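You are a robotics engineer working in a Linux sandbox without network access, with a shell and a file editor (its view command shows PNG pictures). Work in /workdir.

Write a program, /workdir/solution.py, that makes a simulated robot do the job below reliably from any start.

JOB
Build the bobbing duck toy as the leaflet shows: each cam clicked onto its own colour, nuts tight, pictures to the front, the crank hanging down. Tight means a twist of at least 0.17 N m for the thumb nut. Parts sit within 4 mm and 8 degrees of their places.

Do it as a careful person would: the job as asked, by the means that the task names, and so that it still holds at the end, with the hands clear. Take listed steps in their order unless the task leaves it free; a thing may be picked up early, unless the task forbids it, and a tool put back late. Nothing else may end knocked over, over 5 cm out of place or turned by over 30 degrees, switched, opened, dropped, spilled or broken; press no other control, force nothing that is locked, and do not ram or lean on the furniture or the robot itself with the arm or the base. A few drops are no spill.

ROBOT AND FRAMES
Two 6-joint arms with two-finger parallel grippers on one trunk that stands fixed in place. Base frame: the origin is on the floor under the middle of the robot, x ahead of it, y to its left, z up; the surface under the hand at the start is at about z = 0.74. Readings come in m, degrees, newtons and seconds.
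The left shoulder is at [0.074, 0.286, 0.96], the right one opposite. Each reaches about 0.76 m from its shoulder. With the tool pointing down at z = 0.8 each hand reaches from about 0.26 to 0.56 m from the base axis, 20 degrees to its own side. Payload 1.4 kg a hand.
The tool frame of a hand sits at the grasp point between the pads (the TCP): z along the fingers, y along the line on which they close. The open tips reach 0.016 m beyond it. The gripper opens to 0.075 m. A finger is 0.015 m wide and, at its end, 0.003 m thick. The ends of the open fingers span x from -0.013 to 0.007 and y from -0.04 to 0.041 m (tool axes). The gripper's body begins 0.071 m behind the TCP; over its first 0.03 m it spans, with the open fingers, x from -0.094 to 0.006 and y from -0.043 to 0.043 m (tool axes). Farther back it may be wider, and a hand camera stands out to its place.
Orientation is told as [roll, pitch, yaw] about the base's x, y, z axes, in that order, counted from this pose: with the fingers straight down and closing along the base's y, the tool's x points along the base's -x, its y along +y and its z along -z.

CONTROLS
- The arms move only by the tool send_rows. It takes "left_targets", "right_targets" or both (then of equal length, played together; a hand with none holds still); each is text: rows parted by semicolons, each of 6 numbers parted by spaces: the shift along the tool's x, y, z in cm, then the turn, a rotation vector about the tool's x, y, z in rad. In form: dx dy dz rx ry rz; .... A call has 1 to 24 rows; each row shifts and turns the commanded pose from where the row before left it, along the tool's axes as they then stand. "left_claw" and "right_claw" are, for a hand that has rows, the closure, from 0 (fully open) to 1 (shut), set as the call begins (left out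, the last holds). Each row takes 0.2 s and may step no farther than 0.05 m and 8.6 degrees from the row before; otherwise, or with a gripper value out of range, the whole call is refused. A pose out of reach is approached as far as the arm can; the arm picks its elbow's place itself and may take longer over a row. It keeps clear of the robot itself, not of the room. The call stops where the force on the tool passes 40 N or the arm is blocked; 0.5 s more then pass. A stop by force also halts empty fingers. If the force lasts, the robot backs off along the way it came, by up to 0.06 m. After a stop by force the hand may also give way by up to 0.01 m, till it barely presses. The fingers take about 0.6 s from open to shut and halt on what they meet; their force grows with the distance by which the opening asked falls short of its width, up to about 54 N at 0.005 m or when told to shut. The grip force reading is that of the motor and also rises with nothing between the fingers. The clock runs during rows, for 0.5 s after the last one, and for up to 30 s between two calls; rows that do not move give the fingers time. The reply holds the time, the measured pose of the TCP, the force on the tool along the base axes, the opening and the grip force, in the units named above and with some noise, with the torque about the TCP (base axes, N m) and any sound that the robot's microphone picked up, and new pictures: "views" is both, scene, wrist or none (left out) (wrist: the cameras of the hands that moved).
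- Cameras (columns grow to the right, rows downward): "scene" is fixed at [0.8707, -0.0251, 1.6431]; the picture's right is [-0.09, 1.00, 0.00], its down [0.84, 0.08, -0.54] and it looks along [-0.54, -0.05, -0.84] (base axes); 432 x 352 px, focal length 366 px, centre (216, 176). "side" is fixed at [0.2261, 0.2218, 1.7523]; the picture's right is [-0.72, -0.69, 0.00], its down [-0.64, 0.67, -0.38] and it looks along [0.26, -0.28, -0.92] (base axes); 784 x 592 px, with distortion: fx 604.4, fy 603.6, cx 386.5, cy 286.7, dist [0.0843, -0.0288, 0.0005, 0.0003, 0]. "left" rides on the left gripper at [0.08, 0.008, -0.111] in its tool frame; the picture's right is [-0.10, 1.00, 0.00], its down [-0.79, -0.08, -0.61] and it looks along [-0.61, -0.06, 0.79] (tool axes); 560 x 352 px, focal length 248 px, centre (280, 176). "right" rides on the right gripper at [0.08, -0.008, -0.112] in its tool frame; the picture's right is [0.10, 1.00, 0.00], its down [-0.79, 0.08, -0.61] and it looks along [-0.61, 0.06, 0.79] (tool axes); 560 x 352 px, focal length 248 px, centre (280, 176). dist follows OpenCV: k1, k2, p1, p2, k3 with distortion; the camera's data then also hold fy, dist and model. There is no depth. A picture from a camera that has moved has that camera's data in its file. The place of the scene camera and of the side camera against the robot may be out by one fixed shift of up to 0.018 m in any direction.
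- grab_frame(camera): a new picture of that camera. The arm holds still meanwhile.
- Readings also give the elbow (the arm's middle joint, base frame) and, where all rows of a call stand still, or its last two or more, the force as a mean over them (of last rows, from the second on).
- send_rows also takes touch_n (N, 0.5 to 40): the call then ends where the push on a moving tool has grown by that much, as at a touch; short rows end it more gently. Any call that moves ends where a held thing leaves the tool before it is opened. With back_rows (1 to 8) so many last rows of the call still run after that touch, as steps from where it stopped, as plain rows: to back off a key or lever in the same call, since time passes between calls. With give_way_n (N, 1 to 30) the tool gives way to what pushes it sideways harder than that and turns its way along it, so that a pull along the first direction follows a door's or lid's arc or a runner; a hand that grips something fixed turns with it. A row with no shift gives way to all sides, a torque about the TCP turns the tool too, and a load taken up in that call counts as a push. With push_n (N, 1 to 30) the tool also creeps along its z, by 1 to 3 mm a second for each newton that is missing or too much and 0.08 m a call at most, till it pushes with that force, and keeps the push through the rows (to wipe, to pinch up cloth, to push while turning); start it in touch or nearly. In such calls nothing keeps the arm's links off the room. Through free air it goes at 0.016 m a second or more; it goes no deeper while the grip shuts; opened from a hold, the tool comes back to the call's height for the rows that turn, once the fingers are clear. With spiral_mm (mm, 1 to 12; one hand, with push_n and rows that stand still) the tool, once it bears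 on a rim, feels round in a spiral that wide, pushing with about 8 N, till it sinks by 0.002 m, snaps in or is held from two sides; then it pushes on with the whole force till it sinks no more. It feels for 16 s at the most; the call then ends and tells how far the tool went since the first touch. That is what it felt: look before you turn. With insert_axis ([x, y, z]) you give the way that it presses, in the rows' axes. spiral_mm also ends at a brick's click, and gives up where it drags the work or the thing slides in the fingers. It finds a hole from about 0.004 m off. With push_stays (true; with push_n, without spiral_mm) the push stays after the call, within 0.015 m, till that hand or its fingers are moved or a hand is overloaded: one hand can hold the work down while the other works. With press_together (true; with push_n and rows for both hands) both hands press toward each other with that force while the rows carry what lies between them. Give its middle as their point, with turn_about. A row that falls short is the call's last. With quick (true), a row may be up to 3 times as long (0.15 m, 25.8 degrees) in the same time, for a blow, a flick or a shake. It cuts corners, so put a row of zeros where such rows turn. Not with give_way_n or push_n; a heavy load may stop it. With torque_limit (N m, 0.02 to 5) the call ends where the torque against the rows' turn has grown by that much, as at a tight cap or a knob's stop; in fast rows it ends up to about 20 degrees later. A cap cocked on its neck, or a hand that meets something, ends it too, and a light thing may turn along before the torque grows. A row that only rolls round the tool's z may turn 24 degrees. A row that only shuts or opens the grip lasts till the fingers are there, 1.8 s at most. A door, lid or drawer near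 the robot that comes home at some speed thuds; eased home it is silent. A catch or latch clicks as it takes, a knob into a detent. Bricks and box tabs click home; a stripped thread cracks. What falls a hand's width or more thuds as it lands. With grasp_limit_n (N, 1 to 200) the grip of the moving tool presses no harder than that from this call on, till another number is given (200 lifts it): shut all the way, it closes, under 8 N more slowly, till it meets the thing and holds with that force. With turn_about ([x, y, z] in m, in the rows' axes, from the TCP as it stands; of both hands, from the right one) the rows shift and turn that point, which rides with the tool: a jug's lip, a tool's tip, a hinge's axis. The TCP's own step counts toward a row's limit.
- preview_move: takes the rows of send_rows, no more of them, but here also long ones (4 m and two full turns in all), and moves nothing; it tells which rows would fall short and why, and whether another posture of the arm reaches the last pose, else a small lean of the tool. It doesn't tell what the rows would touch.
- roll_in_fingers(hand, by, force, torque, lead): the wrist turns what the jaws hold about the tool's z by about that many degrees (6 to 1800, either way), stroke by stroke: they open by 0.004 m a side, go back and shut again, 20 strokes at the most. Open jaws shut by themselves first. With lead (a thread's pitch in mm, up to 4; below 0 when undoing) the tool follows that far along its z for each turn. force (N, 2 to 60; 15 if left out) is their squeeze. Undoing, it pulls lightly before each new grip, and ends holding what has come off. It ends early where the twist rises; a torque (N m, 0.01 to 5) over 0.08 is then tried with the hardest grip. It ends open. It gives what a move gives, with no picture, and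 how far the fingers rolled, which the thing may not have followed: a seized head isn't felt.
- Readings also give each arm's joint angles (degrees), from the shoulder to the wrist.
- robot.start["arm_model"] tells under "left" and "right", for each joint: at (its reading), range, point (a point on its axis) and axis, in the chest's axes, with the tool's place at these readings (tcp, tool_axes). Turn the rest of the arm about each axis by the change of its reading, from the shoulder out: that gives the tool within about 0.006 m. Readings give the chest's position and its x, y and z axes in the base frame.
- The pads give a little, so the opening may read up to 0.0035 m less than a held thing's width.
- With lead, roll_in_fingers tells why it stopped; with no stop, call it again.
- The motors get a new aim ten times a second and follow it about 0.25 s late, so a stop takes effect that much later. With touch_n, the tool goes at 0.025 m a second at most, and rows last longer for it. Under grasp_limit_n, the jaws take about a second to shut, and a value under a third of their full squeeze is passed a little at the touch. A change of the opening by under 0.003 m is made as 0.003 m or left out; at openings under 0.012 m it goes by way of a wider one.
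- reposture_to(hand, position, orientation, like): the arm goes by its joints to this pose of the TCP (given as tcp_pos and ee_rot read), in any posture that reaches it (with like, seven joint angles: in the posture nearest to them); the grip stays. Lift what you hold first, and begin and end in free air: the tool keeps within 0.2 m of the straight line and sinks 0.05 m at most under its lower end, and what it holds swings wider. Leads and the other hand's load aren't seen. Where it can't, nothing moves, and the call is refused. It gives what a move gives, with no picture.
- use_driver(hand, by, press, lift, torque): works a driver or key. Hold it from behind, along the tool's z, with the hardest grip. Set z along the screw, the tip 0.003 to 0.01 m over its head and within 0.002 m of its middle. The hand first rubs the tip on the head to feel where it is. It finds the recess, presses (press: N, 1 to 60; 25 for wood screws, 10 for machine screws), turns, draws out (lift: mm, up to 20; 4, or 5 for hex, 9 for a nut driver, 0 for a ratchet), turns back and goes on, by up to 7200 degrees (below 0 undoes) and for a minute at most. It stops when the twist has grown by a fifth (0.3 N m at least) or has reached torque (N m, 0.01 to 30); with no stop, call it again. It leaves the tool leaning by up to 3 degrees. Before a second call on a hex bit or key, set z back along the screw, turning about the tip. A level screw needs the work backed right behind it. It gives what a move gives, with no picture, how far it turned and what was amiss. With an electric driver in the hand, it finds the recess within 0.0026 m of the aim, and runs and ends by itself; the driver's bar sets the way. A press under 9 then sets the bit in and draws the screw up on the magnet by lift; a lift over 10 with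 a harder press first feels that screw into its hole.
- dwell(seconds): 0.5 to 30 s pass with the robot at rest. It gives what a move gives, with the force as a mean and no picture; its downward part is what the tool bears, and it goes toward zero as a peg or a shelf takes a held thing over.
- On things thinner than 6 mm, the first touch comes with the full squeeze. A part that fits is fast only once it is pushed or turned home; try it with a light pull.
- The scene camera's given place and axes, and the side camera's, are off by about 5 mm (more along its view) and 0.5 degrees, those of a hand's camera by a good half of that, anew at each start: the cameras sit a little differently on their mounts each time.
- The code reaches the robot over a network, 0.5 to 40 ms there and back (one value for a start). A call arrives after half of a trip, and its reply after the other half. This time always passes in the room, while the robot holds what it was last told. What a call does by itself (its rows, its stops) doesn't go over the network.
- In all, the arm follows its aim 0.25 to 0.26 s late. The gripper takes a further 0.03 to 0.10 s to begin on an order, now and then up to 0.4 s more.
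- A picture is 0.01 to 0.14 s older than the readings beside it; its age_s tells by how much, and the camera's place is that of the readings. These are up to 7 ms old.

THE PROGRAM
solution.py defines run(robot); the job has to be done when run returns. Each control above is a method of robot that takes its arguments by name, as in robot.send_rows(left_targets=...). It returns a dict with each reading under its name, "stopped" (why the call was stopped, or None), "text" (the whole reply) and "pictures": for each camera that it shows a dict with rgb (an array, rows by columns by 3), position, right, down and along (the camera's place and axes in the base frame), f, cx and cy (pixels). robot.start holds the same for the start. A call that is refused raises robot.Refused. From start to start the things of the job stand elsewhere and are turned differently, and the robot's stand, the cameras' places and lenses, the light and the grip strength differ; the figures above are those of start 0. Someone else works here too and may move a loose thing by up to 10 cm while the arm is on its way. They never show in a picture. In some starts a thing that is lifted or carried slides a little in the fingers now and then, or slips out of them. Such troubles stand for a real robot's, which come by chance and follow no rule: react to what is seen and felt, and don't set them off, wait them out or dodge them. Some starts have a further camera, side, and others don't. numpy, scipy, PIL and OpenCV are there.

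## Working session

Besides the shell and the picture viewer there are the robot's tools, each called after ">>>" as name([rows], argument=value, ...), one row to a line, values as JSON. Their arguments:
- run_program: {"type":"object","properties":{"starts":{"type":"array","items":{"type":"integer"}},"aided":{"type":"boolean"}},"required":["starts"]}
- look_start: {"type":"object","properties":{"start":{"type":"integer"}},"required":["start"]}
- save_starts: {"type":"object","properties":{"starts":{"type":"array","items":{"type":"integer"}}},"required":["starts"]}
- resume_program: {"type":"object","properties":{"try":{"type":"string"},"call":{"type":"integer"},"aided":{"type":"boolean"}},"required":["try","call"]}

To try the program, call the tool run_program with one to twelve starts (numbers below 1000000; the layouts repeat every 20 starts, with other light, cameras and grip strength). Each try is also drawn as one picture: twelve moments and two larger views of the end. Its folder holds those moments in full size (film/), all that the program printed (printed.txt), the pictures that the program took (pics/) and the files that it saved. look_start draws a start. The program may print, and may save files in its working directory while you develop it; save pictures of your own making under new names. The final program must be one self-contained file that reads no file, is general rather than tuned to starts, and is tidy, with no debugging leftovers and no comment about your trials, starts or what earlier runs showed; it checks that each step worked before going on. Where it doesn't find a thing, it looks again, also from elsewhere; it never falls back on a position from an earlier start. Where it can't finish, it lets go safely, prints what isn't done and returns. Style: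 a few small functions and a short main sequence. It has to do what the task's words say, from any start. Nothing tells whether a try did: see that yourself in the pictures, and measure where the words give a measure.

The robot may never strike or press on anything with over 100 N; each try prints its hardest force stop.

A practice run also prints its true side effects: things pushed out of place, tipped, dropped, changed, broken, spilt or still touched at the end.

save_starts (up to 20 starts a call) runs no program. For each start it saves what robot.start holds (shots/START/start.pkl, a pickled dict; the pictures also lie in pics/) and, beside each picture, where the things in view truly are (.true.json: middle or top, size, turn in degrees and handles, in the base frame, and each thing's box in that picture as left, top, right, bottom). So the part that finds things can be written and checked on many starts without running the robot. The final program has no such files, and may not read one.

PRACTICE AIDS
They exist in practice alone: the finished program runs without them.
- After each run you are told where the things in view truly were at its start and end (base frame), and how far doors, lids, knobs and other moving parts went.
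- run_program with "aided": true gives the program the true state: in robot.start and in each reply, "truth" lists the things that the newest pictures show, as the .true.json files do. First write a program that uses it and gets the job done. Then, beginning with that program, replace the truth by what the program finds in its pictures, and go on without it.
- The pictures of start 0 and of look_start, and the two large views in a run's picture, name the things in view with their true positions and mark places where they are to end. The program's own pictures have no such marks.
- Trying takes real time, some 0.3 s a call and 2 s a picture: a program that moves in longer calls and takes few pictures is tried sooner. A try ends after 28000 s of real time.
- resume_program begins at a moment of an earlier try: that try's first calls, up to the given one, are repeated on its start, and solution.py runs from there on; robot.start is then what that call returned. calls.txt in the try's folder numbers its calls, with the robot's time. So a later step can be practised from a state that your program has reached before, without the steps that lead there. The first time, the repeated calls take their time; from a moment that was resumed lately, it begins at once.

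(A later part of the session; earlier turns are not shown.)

```bash
cd /workdir; cat src/40_kinematics.py src/45_hand.py src/50_planning.py
```

```text
# ---------------------------------------------------------------- kinematics

POINTING_DOWN = np.diag([-1.0, 1.0, -1.0])
UPPER_ARM, FOREARM, FOREARM_BEND = 264.0, np.hypot(245, 60), np.arctan2(60, 245)
WRIST_LINK, WRIST_IN_TOOL = 74.1, np.array([-44.0, 0.0, -166.2])
LOWER_LIMITS = np.radians([-140, -85, 34, -85, -85, -115])
UPPER_LIMITS = np.radians([140, 115, 172, 85, 85, 115])
ROW_UNITS, ROW_RESOLUTION = np.repeat([10.0, 1.0], 3), np.repeat([100, 10000], 3)
SIDE = {"left": 1, "right": -1}


def arm_root(hand):
    return np.array([60.0, 300.0 * SIDE[hand], 960.0])


def forward(hand, joints):
    """The tool's pose in the base frame, and its six-by-six Jacobian."""
    links = ((0, 0, 0), (20, 0, 0), (0, 0, UPPER_ARM), (245, 0, 60), (0, 0, -WRIST_LINK), (0, 0, 0))
    angles = joints - np.radians([0, 0, 90, 90, 0, 0])
    frame, points, axes = pose(arm_root(hand)), [], []
    for link, axis, angle in zip(links, (Z, Y, Y, Y, X, Z), angles):
        frame = frame @ pose(link, turn(axis, np.degrees(angle)))
        points.append(frame[:3, 3])
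        axes.append(frame[:3, :3] @ axis)
    tool = frame @ pose(rotation=POINTING_DOWN) @ pose(-WRIST_IN_TOOL)
    return tool, np.r_[np.cross(axes, tool[:3, 3] - points).T, np.transpose(axes)]


def joints_for(hand, tool):
    """The joint angles for one pose of the tool or for many; a stretched elbow where it is out of reach."""
    axes = tool[..., :3, :3]
    x, y, z = (axes @ WRIST_IN_TOOL + tool[..., :3, 3] - arm_root(hand)).T
    swing = np.arctan2(y, x)
    first, second, third = np.swapaxes((axes @ POINTING_DOWN).T, 0, 1)
    ahead, aside = np.cos(swing) * first + np.sin(swing) * second, np.cos(swing) * second - np.sin(swing) * first
    pitch, lean, roll = np.arctan2(ahead[2], third[2]), -np.arcsin(aside[2].clip(-1, 1)), np.arctan2(aside[0], aside[1])
    out, up = np.hypot(x, y) - 20 + WRIST_LINK * np.sin(pitch), z + WRIST_LINK * np.cos(pitch)
    bend = np.arccos(np.clip((out ** 2 + up ** 2 - UPPER_ARM ** 2 - FOREARM ** 2) / (2 * UPPER_ARM * FOREARM), -1, 1))
    shoulder = np.arctan2(out, up) - np.arctan2(FOREARM * np.sin(bend), UPPER_ARM + FOREARM * np.cos(bend))
    elbow = bend + FOREARM_BEND
    return np.array([swing, shoulder, elbow, pitch + np.pi - shoulder - elbow, lean, roll]).T


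def joint_leeway(joints):
    """How many degrees the joint nearest to its limit has left; those of an opening elbow count for little."""
    return np.degrees(np.minimum((joints - LOWER_LIMITS) * (1, 1, 0.3, 1, 1, 1), UPPER_LIMITS - joints).min(-1))


def raised(hand, joints, height):
    """Joint angles that hold the tool higher, and otherwise as nearly the same as their limits allow."""
    target = shifted(forward(hand, joints)[0], height * Z)
    exact = joints_for(hand, target)
    joints = exact.clip(LOWER_LIMITS, UPPER_LIMITS)
    weights = np.array([0.2, 0.2, 1, 60, 60, 60])
    for _ in range(0 if joint_leeway(exact) >= 0 else 5):
        place, jacobian = forward(hand, joints)
        miss = np.r_[target[:3, 3] - place[:3, 3], rotvec(target[:3, :3] @ place[:3, :3].T)]
        joints = joints + lsq_linear(np.r_[jacobian * weights[:, None], 10 * np.eye(6)], np.r_[miss * weights, np.zeros(6)],
                                     (LOWER_LIMITS - joints, UPPER_LIMITS - joints), "bvls").x
    return joints


def read_joints(hand, reply):
    """The joint angles, from all the readings that tell of them."""
    side = SIDE[hand]
    told = np.radians(np.delete(reply[f"{hand}_joint angles"], 2) - np.array([0, 0, 0, 0, 90, 0]))
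    joints = told * [-side, 1, 1, 1, side, side]
    tool, jacobian = forward(hand, joints)
    rotation = Rotation.from_euler("xyz", reply[f"{hand}_ee_rot"], degrees=True).as_matrix() @ POINTING_DOWN
    miss = np.r_[np.multiply(reply[f"{hand}_tcp_pos"], 1000) - tool[:3, 3], rotvec(rotation @ tool[:3, :3].T)]
    weights = np.r_[np.full(3, 1 / 0.1), np.full(3, 1 / 0.001)]
    rows = np.r_[jacobian * weights[:, None], np.eye(6) / 0.001]
    return joints + np.linalg.lstsq(rows, np.r_[miss * weights, np.zeros(6)], rcond=None)[0]


def rows_text(command, poses):
    """The rows that lead the commanded pose through the poses, and the pose that they leave it in."""
    rows = []
    for place in poses:
        digits = difference(command, place) / ROW_UNITS * ROW_RESOLUTION
        step = np.round(digits) * (np.abs(digits).max() > 1) / ROW_RESOLUTION
        command = nudged(command, step * ROW_UNITS)
        rows.append(" ".join(f"{value:.4f}" for value in step))
    return "; ".join(rows), command


def joint_steps(start, end, degrees=3.0):
    count = int(np.degrees(np.linalg.norm((end - start) * (1, 1, 1, 0.8, 0.6, 0.5))) / degrees) + 1
    return list(np.linspace(start, end, count + 1)[1:])


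def row_share(hand, start, end):
    """How much of a row's length it takes to get from some joint angles to others."""
    step = difference(forward(hand, start)[0], forward(hand, end)[0])
    return max(np.linalg.norm(step[:3]) / 42, np.degrees(np.linalg.norm(step[3:])) / 7.5)


def thinned(hand, path, corners):
    """The path without its start, in rows of a fair length that keep its corners."""
    rows = [path[0]]
    for i, joints in enumerate(path[1:], 1):
        if row_share(hand, rows[-1], joints) > 0.5 or i in corners or i == len(path) - 1:
            rows += [joints] * (1 + (i in corners))
    return rows[1:]
# --------------------------------------------------------------------- hands

FRICTION_BAND = np.radians([0.3, 0.62, 0.36, 0.24, 0.26, 0.24])
BACKLASH = np.radians([0.1, 0, 0, 0, 0.03, 0])
FLEX = np.array([0.05, 0.05, 0.05, 0.09, 0.09, 0.09])
STIFFNESS = 1000 * np.array([80, 80, 80, 10, 10, 10])
STILL = np.radians(0.02)
JOINT_ERRORS = np.radians([0.4, 0.4, 0.5, 2.5, 1.5, 2.5])
SHOULDER_PLAY = np.radians([0, 1.2, 0, 0, 0, 0])


class Trouble(Exception):
    """A step did not work out."""


class Calibration:
    """A Kalman filter for the errors of both arms' joint readings, for how each arm stands, and for where the kit lies.

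    An arm stands so that its errors cancel where the tool is held straight ahead of the shoulder.
    """

    def __init__(self):
        self.kit = pose((400, 0, MAT_HEIGHT))
        self.spots = {side: pose((430, 300 * SIDE[side], 1000)) for side in SIDE}
        self.columns = {"left": np.arange(12), "right": np.arange(12, 24)}
        self.offsets, self.footings, spreads = {}, {}, []
        for side, spot in self.spots.items():
            jacobian = forward(side, joints_for(side, spot @ pose(rotation=POINTING_DOWN)))[1]
            tie = -np.r_[jacobian[:3], np.outer(Y, SHOULDER_PLAY > 0)]
            self.offsets[side], self.footings[side] = SHOULDER_PLAY, nudged(spot, tie @ SHOULDER_PLAY)
            root = np.r_[np.eye(6), tie] * JOINT_ERRORS
            spreads.append(root @ root.T + block_diag(np.zeros((6, 6)), covariance(1, 0.2)))
        self.spread = block_diag(*spreads, np.diag(np.square([40, 40, 2, np.radians(3)])))

    def frame(self, side):
        """The base frame as an arm has it, in the kit frame."""
        return inverse(self.kit) @ self.footings[side] @ inverse(self.spots[side])

    def tool(self, side, joints):
        return self.frame(side) @ forward(side, joints + self.offsets[side])[0]

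    def joints(self, side, tool):
        return joints_for(side, inverse(self.frame(side)) @ tool) - self.offsets[side]

    def slopes(self, side, joints):
        """How the tool's pose, in its own axes, changes with each of the unknowns."""
        place, jacobian = forward(side, joints + self.offsets[side])
        slopes = np.zeros((6, len(self.spread)))
        slopes[:, self.columns[side]] = np.c_[np.kron(np.eye(2), place[:3, :3].T) @ jacobian, lever(inverse(place) @ self.spots[side])]
        slopes[:, -4:] = -lever(inverse(self.frame(side) @ place))[:, [0, 1, 2, 5]]
        return slopes

    def tool_spread(self, side, joints):
        slopes = self.slopes(side, joints)
        return slopes @ self.spread @ slopes.T

    def moved(self, side, change):
        columns = self.columns[side][:6]
        self.spread[columns, columns] += np.radians(0.13) ** 2 * min(np.linalg.norm(change), 1) + np.radians(0.015) ** 2

    def update(self, side, joints, tool, doubt):
        spread = self.tool_spread(side, joints)
        gain = self.spread @ self.slopes(side, joints).T @ inverse(spread)
        step = gain @ difference(self.tool(side, joints), tool)
        self.spread = self.spread - gain @ (spread - doubt) @ gain.T
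        self.kit = nudged(self.kit, np.r_[step[-4:-1], 0, 0, step[-1]])
        for name, columns in self.columns.items():
            self.offsets[name] = self.offsets[name] + step[columns[:6]]
            self.footings[name] = nudged(self.footings[name], step[columns[6:]])
        self.offsets[side] = self.offsets[side] + self.joints(side, tool) - joints


def between(start, end, count):
    """Poses at even steps along the straight way from one pose to another."""
    step = difference(start, end)
    return [nudged(start, step * part) for part in np.arange(1, count + 1) / count]


class Hand:
    """One arm: it moves its tool through the kit frame, allowing for the friction of its joints."""

    def __init__(self, robot, side, calibration):
        self.robot, self.side, self.calibration = robot, side, calibration
        self.sag = np.zeros(6)
        self.held, self.grasp, self.first_grasp, self.held_width = None, None, None, 0.0
        self.heard, self.twist = "", 0.0
        self.joints = read_joints(side, robot.start)
        self.read(robot.start)
        picture = robot.start["pictures"][side]
        axes = Rotation.from_matrix(np.c_[picture["right"], picture["down"], picture["along"]]).as_matrix()
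        self.mount = inverse(forward(side, self.joints)[0]) @ pose(np.multiply(picture["position"], 1000), axes)
        self.mount_spread = covariance(2.5, 0.2)
        self.take_up_command()

    def read(self, reply, aim=None):
        motors = read_joints(self.side, reply)
        if aim is not None:
            strain = aim - self.sag - motors
            motors = motors - FLEX * (strain - strain.clip(-FRICTION_BAND, FRICTION_BAND))
        joints = np.clip(self.joints, motors - BACKLASH, motors + BACKLASH)
        self.calibration.moved(self.side, joints - self.joints)
        self.joints, self.width = joints, 1000 * reply[f"{self.side}_gripper_width"]
        self.reply = reply
        self.heard += "".join(line for line in reply["text"].splitlines() if line.startswith("heard"))
        if self.held:
            self.held.pose = self.tool() @ inverse(self.grasp)

    def tool(self):
        return self.calibration.tool(self.side, self.joints)

    def joints_at(self, tool):
        return self.calibration.joints(self.side, tool)

    def leeway(self, tool):
        return joint_leeway(self.joints_at(tool))

    def allowed(self, tool, points):
        """Whether the robot, going by its own readings, sees points of the hand clear of its stand."""
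        x, _, z = apply(forward(self.side, self.joints_at(tool) + self.sag)[0], points).T
        return not ((x < SHELF_FRONT + 6) & (z < SHELF_TOP + 3)).any()

    def take_up_command(self):
        """Sets the commanded pose to the one that holds the arm where it is."""
        self.aim = self.joints + self.sag
        self.command = forward(self.side, self.aim)[0]
        angles = Rotation.from_matrix(self.command[:3, :3] @ POINTING_DOWN).as_euler("xyz", degrees=True)
        self.read(self.robot.reposture_to(hand=self.side, position=list(self.command[:3, 3] / 1000), orientation=list(angles)))

    def send(self, aims, **options):
        """Plays joint aims as rows; false if the robot stopped on the way."""
        length = 3 if options.get("quick") else 1
        aims = [part for a, b in zip([self.aim, *aims], aims)
                for part in np.linspace(a, b, int(row_share(self.side, a, b) / length) + 2)[1:]]
        for first in range(0, len(aims), 24):
            rows, command = rows_text(self.command, [forward(self.side, aim)[0] for aim in aims[first:first + 24]])
            reply = self.robot.send_rows(**{f"{self.side}_targets": rows}, **options)
            self.twist = reply[f"{self.side}_wrist_torque"][2]
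            if reply["stopped"] or "out of reach" in reply["text"]:
                self.read(reply)
                self.take_up_command()
                self.check_hold()
                return False
            self.aim, self.command = aims[:first + 24][-1], command
            self.read(reply, self.aim)
            self.check_hold()
        return True

    def check_hold(self):
        if self.held and self.width < 0.25 * self.held_width:
            part, self.held = self.held, None
            part.lose()
            raise Trouble(f"the {part.name} slipped out of the fingers")

    def lead(self, change, share=1.0):
        """How far ahead of the joints the aim has to be to keep them moving that way."""
        return self.sag + share * FRICTION_BAND * np.sign(change) * (np.abs(change) > STILL)

    def follow(self, path, weight=0.0, **options):
        """Moves through joint angles, bearing down with some newtons."""
        changes = np.diff([self.joints, *path], axis=0)
        aims = [(self.joints, self.lead(changes[0], 0.6))] if len(path) > 1 else []
        aims += [(joints, self.lead(change)) for joints, change in zip(path, changes)]
        return self.send([joints + lead + self.strain(joints, -weight * Z, PAD) for joints, lead in aims], **options)

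    def line(self, target, step=15.0, **options):
        shift, angle = np.linalg.norm(difference(self.tool(), target).reshape(2, 3), axis=1)
        count = int(max(shift / step, np.degrees(angle) / min(step, 6))) + 1
        return self.follow([self.joints_at(tool) for tool in between(self.tool(), target, count)], **options)

    def miss(self, target, tip):
        """How far the tool is from a target: at a point that it carries, and in degrees."""
        tool = self.tool()
        return apply(target, tip) - apply(tool, tip), np.degrees(rotvec(target[:3, :3] @ tool[:3, :3].T))

    def strain(self, joints, force, tip):
        """How far the aim has to lie beyond the joints for a point to push with a force."""
        place, jacobian = forward(self.side, joints + self.calibration.offsets[self.side])
        slopes = jacobian[:3] + np.cross(jacobian[3:].T, place[:3, :3] @ tip).T
        return slopes.T @ self.calibration.kit[:3, :3] @ force * (1 + FLEX) / STIFFNESS

    def push(self, target, force, tip, **options):
        """Aims at a target, and so far beyond it that a point would push there with a force."""
        aim = self.joints_at(target) + self.sag + self.strain(self.joints, force, tip)
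        return self.send(list(np.linspace(self.aim, aim, 4)[1:]), **options)

    def relax(self):
        self.send([self.joints + self.sag])

    def settle(self, target, tip=PAD, within=0.9, tries=6):
        """Closes in on a target in free air, and learns meanwhile how far the arm sags."""
        for _ in range(tries):
            shift, angles = self.miss(target, tip)
            if np.linalg.norm(shift * (1, 1, 0.5)) < within and np.linalg.norm(angles) < 0.6 * within:
                return True
            before, wanted = self.joints, self.joints_at(target)
            change = (wanted - before) * (np.abs(wanted - before) > 0.3 * FRICTION_BAND)
            self.follow([before + change])
            self.sag += 0.35 * (before + change - self.joints).clip(-FRICTION_BAND, FRICTION_BAND) * (change != 0)
        return False

    def cloud(self):
        """Points all over the gripper and what it holds."""
        points = gripper_cloud(round(self.width))
        return np.r_[points, apply(inverse(self.grasp), cloud_of(self.held.shape))] if self.held else points

    def set_opening(self, opening, **options):
        self.send([self.joints + self.sag] * 3, **{f"{self.side}_claw": float(np.clip(1 - opening / FULL_OPENING, 0, 1))}, **options)

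    def hold(self, part, planned):
        """Notes how a part sits between the shut fingers: as it was seen, but squared up and centred by the pads."""
        step = difference(planned @ pose(PAD), inverse(part.pose) @ self.tool() @ pose(PAD)) * (1, 0, 1, 0, 1, 0)
        self.held, self.grasp = part, nudged(planned @ pose(PAD), step) @ pose(-PAD)
        self.first_grasp, self.held_width = self.grasp, self.width

    def bodies(self):
        tool = self.tool()
        fingers = [Body(f"finger {self.side} {sign}", shape, tool @ pose(sign * self.width / 2 * Y)) for sign, shape in FINGERS.items()]
        return [Body(f"palm {self.side}", PALM, tool), *fingers]
# ------------------------------------------------------------------ planning

MAP_CORNER, MAP_SIZE = np.array([-400, -600]), (800, 1200)
MARGINS = (0, 1, 2, 3, 5, 7, 10, 14)
ROOMY = MARGINS[-1]
WAYS_OUT = [Z] + [turn(Z, heading) @ turn(Y, lean) @ Z for lean in (25, 50) for heading in range(0, 360, 45)]


@functools.lru_cache(maxsize=None)
def gripper_cloud(opening):
    fingers = [cloud_of(FINGERS[side]) + side * opening / 2 * Y for side in FINGERS]
    return np.concatenate(fingers + [PALM.cloud(7), WRIST.cloud(9)])


def upward_faces(bodies):
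    """The faces that look up, from the lowest to the highest: height, outline on the map and paint."""
    faces = []
    for body in bodies:
        corners = apply(body.pose, body.shape.corners)
        for i in np.flatnonzero(body.shape.normals @ body.pose[2, :3] > 0.05):
            loop = corners[body.shape.loops[i][0]]
            outline = np.round((loop[:, :2] - MAP_CORNER)[:, ::-1] * 16).astype(np.int32)
            faces.append((loop[:, 2].max(), outline, body.shape.paints[i]))
    return sorted(faces, key=lambda face: face[0])


class Relief:
    """The height of whatever stands on the table, to keep a hand that comes from above clear of it."""

    def __init__(self, bodies):
        heights = np.zeros(MAP_SIZE, np.float32)
        for height, outline, _ in upward_faces(bodies):
            cv2.fillPoly(heights, [outline], float(height), shift=4)
        self.layers = {margin: cv2.dilate(heights, cv2.getStructuringElement(cv2.MORPH_ELLIPSE, (2 * margin + 1,) * 2))
                       + margin for margin in MARGINS}

    def cells(self, points):
        return np.ravel_multi_index(np.round(points[:, :2] - MAP_CORNER).astype(int).T, MAP_SIZE, mode="clip")

    def shortfall(self, points, margin):
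        """How much higher the points would have to be to keep that margin."""
        return (self.layers[margin].take(self.cells(points)) - points[:, 2]).max()

    def clearance(self, points):
        if points[:, 2].min() < 0:
            return -1
        cells = self.cells(points)
        return max(itertools.takewhile(lambda margin: (self.layers[margin].take(cells) <= points[:, 2]).all(), MARGINS), default=-1)
```

```bash
cd /workdir; cat src/60_bench.py src/65_plans.py
```

```text
# --------------------------------------------------------------------- bench

ON_THE_MAT = covariance((1.5, 1.5, 0.1), (0.05, 0.05, 0.6))
RESTING = covariance((1.5, 1.5, 0.1), (0.25, 0.25, 3))
DISTURBED = covariance((5, 5, 1.5), (4, 4, 10))
HELD = covariance((0.5, 0.15, 0.5), (0.4, 0.8, 0.4))
ROLLED = covariance(0, (0, 1.5, 0))
SLIPPED = covariance((3, 0.3, 3), (0.7, 8, 0.7))
LOST = covariance(8, (3.5, 3.5, 2))


def greenness(rgb):
    rgb = np.asarray(rgb, np.float32)
    return np.clip(np.log((rgb[..., 1] + 10) / (rgb[..., 0] + 10)) / 0.2, -1, 1)


def upper_hull(heights):
    """The lowest curve that bends only downwards and lies over all the heights."""
    index = np.arange(len(heights))
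    hull = np.array(heights, float)
    for i, j in itertools.combinations(index, 2):
        hull[i:j + 1] = np.maximum(hull[i:j + 1], np.interp(index[i:j + 1], (i, j), (heights[i], heights[j])))
    return hull


class Bench:
    """The two hands and what is known of the things before them."""

    def __init__(self, robot):
        self.calibration = Calibration()
        self.hands = [Hand(robot, side, self.calibration) for side in SIDE]
        self.mat = Body("mat", Shape().box(np.mean(MAT_X), 0, np.ptp(MAT_X), np.ptp(MAT_Y), -3, 0, "mat"), np.eye(4))
        self.racks = Body("racks", racks_shape(), np.eye(4))
        self.leaflet = Body("leaflet", Shape().box(300, 0, 180, 500, 0, 80, "card").box(315, 0, 150, 500, 80, 320, "card"), np.eye(4))
        self.base = Body("base", base_shape(), np.eye(4))
        self.parts = kit_parts(self.base)

    def bodies(self):
        return [self.mat, self.racks, self.base] + [part for part in self.parts if part.pose is not None]

    def relief(self, *without):
        shelf = Body("shelf", shelf_shape(), inverse(self.calibration.kit))
        return Relief([body for body in self.bodies() + [self.leaflet, shelf] if body not in without])

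    def mounted(self):
        return [part for part in self.parts if part.mounted]

    def holder(self, part):
        return next((hand for hand in self.hands if hand.held is part), None)

    def riders(self, body):
        return [rider for part in self.mounted() if part.parent is body for rider in (part, *self.riders(part))]

    def move(self, body, place):
        change = place @ inverse(body.pose)
        for mover in (body, *self.riders(body)):
            mover.pose = change @ mover.pose

    def shaft_angle(self, shaft):
        return np.degrees(rotvec(inverse(self.base.pose) @ shaft.pose)[1])

    def turn_shaft(self, shaft, degrees):
        self.move(shaft, pose(shaft.pose[:3, 3], self.base.pose[:3, :3] @ turn(Y, degrees)))

    # Looking

    def photo(self, hand):
        hand.send([hand.aim], views="wrist")
        return Photo(hand.reply["pictures"][hand.side], hand.tool() @ hand.mount)

    def fit_mount(self, hand, photo):
        """Finds from the fingers in a photo how the camera sits on the hand."""
        gripper = hand.bodies()
        before, guess = photo.pose, Guess(photo, hand.mount_spread)
        if View(photo, self.bodies() + gripper).fit([guess], gripper[1:], 0.6, 3):
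            hand.mount, hand.mount_spread = hand.mount @ inverse(before) @ photo.pose, guess.doubt * 4
        photo.pose = hand.tool() @ hand.mount

    def orient(self, hand, photo, lost=False):
        """Finds from a photo where the hand and the toy are, searching ever more widely."""
        gripper = hand.bodies()
        view = View(photo, self.bodies() + gripper)
        riders = [photo, *gripper[1:]] + ([hand.held] if hand.held else [])
        near = self.calibration.tool_spread(hand.side, hand.joints)
        far = about(pose(hand.tool()[2, 3] * Z), LOST)
        for tool_spread, base_spread, tries in ((near, ON_THE_MAT, 2), (near, 100 * ON_THE_MAT, 4), (far, ON_THE_MAT, 12))[2 * lost:]:
            tool = Guess(gripper[0], tool_spread, riders)
            if view.fit([tool, Guess(self.base, base_spread, self.mounted())], [self.mat, self.racks, self.base], 0.72, tries):
                self.calibration.update(hand.side, hand.joints, gripper[0].pose, tool.doubt)
                return view
        raise Trouble(f"the {hand.side} camera does not make out the kit")

    def look(self, hand):
        view = self.orient(hand, self.photo(hand))
        if hand.held:
            self.check_grasp(hand, view)
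        return view

    def check_grasp(self, hand, view):
        """Finds the held part between the fingers, where it may have slid."""
        part, pads, before = hand.held, hand.first_grasp @ pose(PAD), hand.grasp
        part.pose = hand.tool() @ inverse(hand.first_grasp)
        guess = Guess(part, about(pads, HELD) + ROLLED * (part.kind in ("cam", "shaft")))
        if not view.fit([guess], [part], 0.6) or guess.surprise() > 6:
            part.pose = hand.tool() @ inverse(hand.first_grasp)
            if not view.fit([Guess(part, about(pads, SLIPPED))], [part], 0.6, 8) and likeness(view.drawing, part) < 0.7:
                self.find_grasp(hand, view)
            hand.first_grasp = inverse(part.pose) @ hand.tool()
        hand.grasp = inverse(part.pose) @ hand.tool()
        shift, angle = np.linalg.norm(difference(before @ pose(PAD), hand.grasp @ pose(PAD)).reshape(2, 3), axis=1)
        if shift > 4 or np.degrees(angle) > 6:
            raise Trouble(f"the {part.name} has slid in the fingers")

    def find_grasp(self, hand, view):
        """Finds a part that has swung round between the pads."""
        part, best = hand.held, (0, None)
        for angle in range(0, 360, 15):
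            grasp = hand.first_grasp @ tilted(PAD, angle)
            part.pose = hand.tool() @ inverse(grasp)
            if view.fit([Guess(part, about(grasp @ pose(PAD), 2 * SLIPPED))], [part], 0.55, 2):
                best = max(best, (view.share(part) + 0.3 * likeness(view.drawing, part), part.pose), key=lambda pair: pair[0])
        if best[0] < 0.75:
            raise Trouble(f"the {part.name} is not seen between the fingers")
        part.pose = best[1]

    def confirm(self, view, part, *spreads):
        """Fits a part to a view; false if it is not about where it was thought to be."""
        for spread in spreads or (level(part, RESTING), level(part, DISTURBED)):
            guess = Guess(part, spread, self.riders(part))
            before = guess.state()
            if view.fit([guess], [part], 0.6, 3) and likeness(view.drawing, part) > 0.4:
                return True
            guess.restore(before)
        return False

    def find_turn(self, view, shaft):
        """Finds how far the shaft has turned in its bearings, by the edges that turn with it."""
        angles, scores = np.arange(-42, 43, 3), []
        for angle in angles:
            self.turn_shaft(shaft, angle)
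            view.redraw()
            sets = [Edges(view.drawing, body, 1, 1.5) for body in (shaft, *self.riders(shaft))]
            response = np.concatenate([edges.response[np.abs(edges.slopes(shaft.pose)[:, 4]) > 3, 2] for edges in sets])
            scores.append((response / (response + 15) - 0.3).sum() - abs(angle) / 20)
        weights = np.exp((scores - np.max(scores)) / 1.5) * (np.abs(angles - angles[np.argmax(scores)]) < 7)
        angle = np.average(angles, weights=weights)
        self.turn_shaft(shaft, angle)
        return angle

    def find_shaft(self, view, shaft):
        self.confirm(view, shaft, covariance((0.4, 0.8, 0.1), (0.05, 5, 0.2)))
        self.find_turn(view, shaft)
        self.confirm(view, shaft, covariance((0.3, 0.6, 0.1), (0.05, 2, 0.2)))

    def search(self, view, part):
        """Looks all over a view for a part; what lay where it was thought to be is forgotten if it is found."""
        before = part.pose
        view.bodies = [body for body in view.bodies if body is not part]
        view.redraw()
        candidates = [place for matches in sightings(view.drawing, part.shape) for _, place in matches]
        view.bodies.append(part)
        best = 0, before
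        for part.pose in candidates:
            if view.fit([Guess(part, level(part, 4 * RESTING))], [part], 0.65) and likeness(view.drawing, part) > 0.5:
                best = max(best, (view.share(part) + 0.05 * (part.pose[2, 2] > 0.9), part.pose), key=lambda pair: pair[0])
        part.pose = best[1]
        view.bodies = [body for body in view.bodies if body.pose is not None]
        view.redraw()
        return best[0] > 0

    def match_mat(self, hand, photo):
        """Moves a photo's pose over the table to where the green of the mat matches best."""
        cell = 4
        spots = np.moveaxis(np.mgrid[-400:400:cell, -600:600:cell, 0:1], 0, -1)[:, :, 0]
        pixels = photo.project(spots)
        seen = (apply(inverse(photo.pose), spots)[..., 2] > NEAR) & (np.abs(pixels - photo.centre) < photo.centre).all(-1)
        ground = greenness(photo.colours(pixels)) * seen * (Drawing(photo, hand.bodies()).face_at(pixels) == 0)
        plan = np.full(MAP_SIZE, -1, np.float32)
        for _, outline, paint in upward_faces(self.bodies()):
            cv2.fillPoly(plan, [outline], float(greenness(PAINTS[paint])), shift=4)
        plan = plan[::cell, ::cell]
        plan[np.abs(spots[..., 0] + 10) > 200] = plan[np.abs(spots[..., 1]) > 430] = 0
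        padded = np.pad(ground.astype(np.float32), 60)
        matches = []
        for yaw in range(-30, 31, 2):
            turned = cv2.warpAffine(plan, cv2.getRotationMatrix2D((150, 100), yaw, 1), plan.shape[::-1])
            _, score, _, (j, i) = cv2.minMaxLoc(cv2.matchTemplate(padded, turned, cv2.TM_CCORR))
            matches.append((score, (i - 60) * cell, (j - 60) * cell, yaw))
        _, x, y, yaw = max(matches)
        return pose((x, y, 0), turn(Z, yaw))

    def find_kit(self, hand):
        """Finds the kit in this hand's camera, from one place after another."""
        for x, y in ((320, 150), (300, 60), (340, 250), (280, 200)):
            place = pose((x, y * SIDE[hand.side], 950), turn(Y, -8) @ POINTING_DOWN)
            hand.follow(joint_steps(hand.joints, joints_for(hand.side, place)))
            photo = self.photo(hand)
            self.fit_mount(hand, photo)
            tool = inverse(self.match_mat(hand, photo)) @ hand.tool()
            self.calibration.update(hand.side, hand.joints, tool, self.calibration.tool_spread(hand.side, hand.joints) * 0.9)
            photo.pose = hand.tool() @ hand.mount
            with contextlib.suppress(Trouble):
                return self.orient(hand, photo, lost=True)
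        raise Trouble("the kit was not found")

    # Moving

    def way_out(self, hand, tool, relief):
        """The nearest pose with room all round, along a straight way that never gets tighter."""
        points = apply(tool, hand.cloud())
        first = relief.clearance(points)
        best, shift = (first, 0), np.zeros(3)
        for direction in WAYS_OUT:
            room = first
            for distance in range(5, 200, 5):
                cost = distance * (1 if direction is Z else 1.6)
                before, room = room, relief.clearance(points + distance * direction)
                if (ROOMY, -cost) <= best or room < before or hand.leeway(shifted(tool, distance * direction)) < -1:
                    break
                if (room, -cost) > best:
                    best, shift = (room, -cost), distance * direction
        return shifted(tool, shift)

    def way_over(self, hand, start, end, relief):
        """Joint angles that lead up from the start, over everything in between, and down to the end."""
        route = [start] + joint_steps(start, end, 1.5)
        lifts = np.zeros(len(route))
        for _ in range(6):
            path = [raised(hand.side, joints, lift) for joints, lift in zip(route, lifts)]
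            short = [relief.shortfall(apply(self.calibration.tool(hand.side, joints), hand.cloud()), ROOMY) for joints in path]
            if max(short) < 1:
                break
            lifts = upper_hull(lifts + np.maximum(short, 0))
        rise, sink = ([raised(hand.side, route[k], lift) for lift in np.arange(0, lifts[k], 15)] for k in (0, -1))
        return rise + path + sink[::-1], (len(rise), len(rise) + len(path) - 1)

    def travel(self, hand, joints, relief):
        """Moves out of where the hand is, and over everything to the joint angles."""
        out = self.way_out(hand, hand.tool(), relief)
        leaving = [hand.joints] + [hand.joints_at(tool) for tool in between(hand.tool(), out, 8)]
        path, corners = self.way_over(hand, leaving[-1], joints, relief)
        corners = [len(leaving) + i for i in (0, *corners)]
        if not hand.follow(thinned(hand.side, leaving + path, corners)):
            raise Trouble(f"the {hand.side} arm was stopped: {hand.reply['stopped'] or 'out of reach'}")

    def come_near(self, hand, target):
        """Brings a hand to the nearest roomy place by a target, and tells where that lies from the target."""
        for other in self.hands:
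            if other is not hand:
                self.park(other)
        relief = self.relief(hand.held)
        roomy = self.way_out(hand, target, relief)
        self.travel(hand, hand.joints_at(roomy), relief)
        return (roomy - target)[:3, 3]

    def park(self, hand):
        rest = joints_for(hand.side, pose((300, 420 * SIDE[hand.side], 990), turn(Y, -10) @ POINTING_DOWN))
        if np.abs(hand.joints - rest).max() > 0.1:
            self.travel(hand, rest, self.relief(hand.held))
# --------------------------------------------------------------------- plans

PARTING = 5.0
ANGLES = range(0, 360, 10)
SPOTS = ((-90, -165), (60, -165), (110, 15), (-135, 0), (-140, 160), (0, 150), (-100, -280), (30, -280))


def opening_for(width):
    return min(width + 14, 66)


class Place:
    """Where a part is to be put: a pose that rides on a body, and how far the part slides in there."""

    def __init__(self, body, offset, depth, merit=1.0):
        self.body, self.offset, self.depth, self.merit = body, offset, depth, merit

    def pose(self, height=0.0, aside=(0, 0)):
        return self.body.pose @ pose((*aside, height)) @ self.offset

    def height(self, part):
        return (inverse(self.body.pose) @ part.pose)[2, 3] - self.offset[2, 3]


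def goals(part):
    """Where a part is let go: cards before the toy are only set in, leaning away from it, and nuts on their thread."""
    if part.kind in ("bulrush", "frog"):
        return [Place(part.parent, part.goal @ pose(height * Z) @ tilted(-TAB * Z, -lean), TAB - height, merit)
                for height, lean, merit in ((6, 3, 1.0), (8, 7, 0.8), (10, 10, 0.5))]
    short = THREAD * (part.kind == "nut")
    return [Place(part.parent, shifted(home, short * Z), part.depth - short) for home in part.homes()]


class Plan:
    """One way to carry a part: the hand, its pose on the part as it shuts and as it holds, the width, and the place."""

    def __init__(self, hand, approach, grasp, width, place):
        self.hand, self.approach, self.grasp, self.width, self.place = hand, approach, grasp, width, place


class Planner:
    """Rates all the ways in which either hand can hold a part, and finds a way for it to its goal."""

    def __init__(self, bench, part, grips=None):
        self.bench, self.part, self.holder = bench, part, bench.holder(part)
        self.surroundings = bench.relief(part)
        rings = [(self.holder.grasp, self.holder.held_width + 1, 0, 0)] if self.holder else []
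        for (rank, (point, closing, width)), sign, shallow in itertools.product(enumerate(grips or part.grips), (1, -1), (0, 3.5)):
            across = sign * np.array(closing, float)
            along = (across * across[2] - Z) / np.linalg.norm(across * across[2] - Z)
            grasp = pose(point, np.c_[np.cross(across, along), across, along]) @ pose(-PAD)
            rings.append((grasp, width, 2 * min(rank, 3) * (part.kind != "nut") + 1.5 * shallow, shallow))
        grasps = [(grasp @ tilted(PAD, angle) @ pose(-shallow * Z), width, cost)
                  for grasp, width, cost, shallow in rings for angle in ANGLES]
        self.grasps, self.widths, self.costs = (np.array(column) for column in zip(*grasps))

    def rate(self, place, opening, rise):
        """For each hand and grasp, how much reach and room there is with the part in a pose; nought for none."""
        tools = place @ self.grasps
        leeway = np.min([[hand.leeway(shifted(tools, lift * Z)) for hand in self.bench.hands] for lift in (0, rise)], axis=0)
        possible = (leeway > 0) & (tools[:, 2, 2] < -0.45)
        room = np.zeros(possible.shape)
        for i in np.flatnonzero(possible.any(0)):
            points = gripper_cloud(round(opening(self.widths[i])))
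            room[:, i] = self.surroundings.clearance(apply(tools[i], points))
            if room[0, i] >= 1 and (self.bench.calibration.kit @ tools[i])[0, 3] < SHELF_FRONT + 200:
                room[:, i] *= [hand.allowed(tools[i], points) for hand in self.bench.hands]
        lean = np.degrees(np.arccos(-tools[:, 2, 2].clip(-1, 1)))
        return (20 + leeway.clip(0, 8) + 1.5 * room.clip(0, 5) - 0.06 * lean - self.costs) * (possible & (room >= 1))

    def rate_taking(self, place):
        return self.rate(place, opening_for, 25)

    def rate_putting(self, place):
        rating = place.merit * self.rate(place.pose(), lambda width: width + PARTING, place.depth + 8)
        for tilt in (-20, 10) if self.part.kind == "cam" and place.depth else ():
            tools = place.body.pose @ pose(rotation=turn(Y, tilt)) @ pose((place.depth + 5) * Z) @ place.offset @ self.grasps
            rating *= np.where([hand.leeway(tools) > 0 for hand in self.bench.hands], 1, 0.3)
        return rating

    def rate_dropping(self, place):
        """As for putting, but a stout part may also be let go leaning by one step of the grasps' angles."""
        ratings = self.rate_putting(place).reshape(2, -1, len(ANGLES))
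        leaning = np.maximum(np.roll(ratings, 1, 2), np.roll(ratings, -1, 2)) * 0.5 * (self.part.kind in ("cam", "duck"))
        return np.maximum(ratings, leaning).reshape(2, -1)

    def stops(self):
        """The places where the part could be put down to take it anew."""
        for spot, rest, yaw in itertools.product(SPOTS, resting_poses(self.part.shape), range(0, 360, 30)):
            place = Place(self.bench.mat, pose((*spot, 0), turn(Z, yaw)) @ rest, 0)
            if self.surroundings.clearance(apply(place.pose(20), cloud_of(self.part.shape)) * (1, 1, 0) + 14 * Z) >= ROOMY:
                yield place

    def plan(self):
        """The first move of the shortest way to the goal."""
        skews = [tilted((33, 0, 3), degrees) for degrees in ((0, 3, 6, 9) if self.part.kind == "deck" else (0,))]
        starts = np.array([self.rate_taking(self.part.pose @ skew) * 0.85 ** i for i, skew in enumerate(skews)])
        if self.holder:
            starts[:] = 0
            starts[0, self.bench.hands.index(self.holder), 0] = 40
        start = starts.max(0)
        ends = [(place, self.rate_putting(place)) for place in goals(self.part)]
        stops = None
        for _ in range(4):
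            ratings = np.array([np.minimum(start, rating) * (1 + 0.001 * (start + rating)) for _, rating in ends])
            if ratings.max() > 0:
                end, hand, i = np.unravel_index(ratings.argmax(), ratings.shape)
                approach = skews[starts[:, hand, i].argmax()] @ self.grasps[i]
                return Plan(self.bench.hands[hand], approach, self.grasps[i], self.widths[i], ends[end][0])
            if stops is None:
                stops = [(place, self.rate_taking(place.pose()), self.rate_dropping(place)) for place in self.stops()]
            if not stops:
                break
            onward = np.max([rating for _, rating in ends], axis=0)
            ends = [(place, np.minimum(putting, np.minimum(taking, onward).max())) for place, taking, putting in stops]
        raise Trouble(f"no way was found to carry the {self.part.name}")
```

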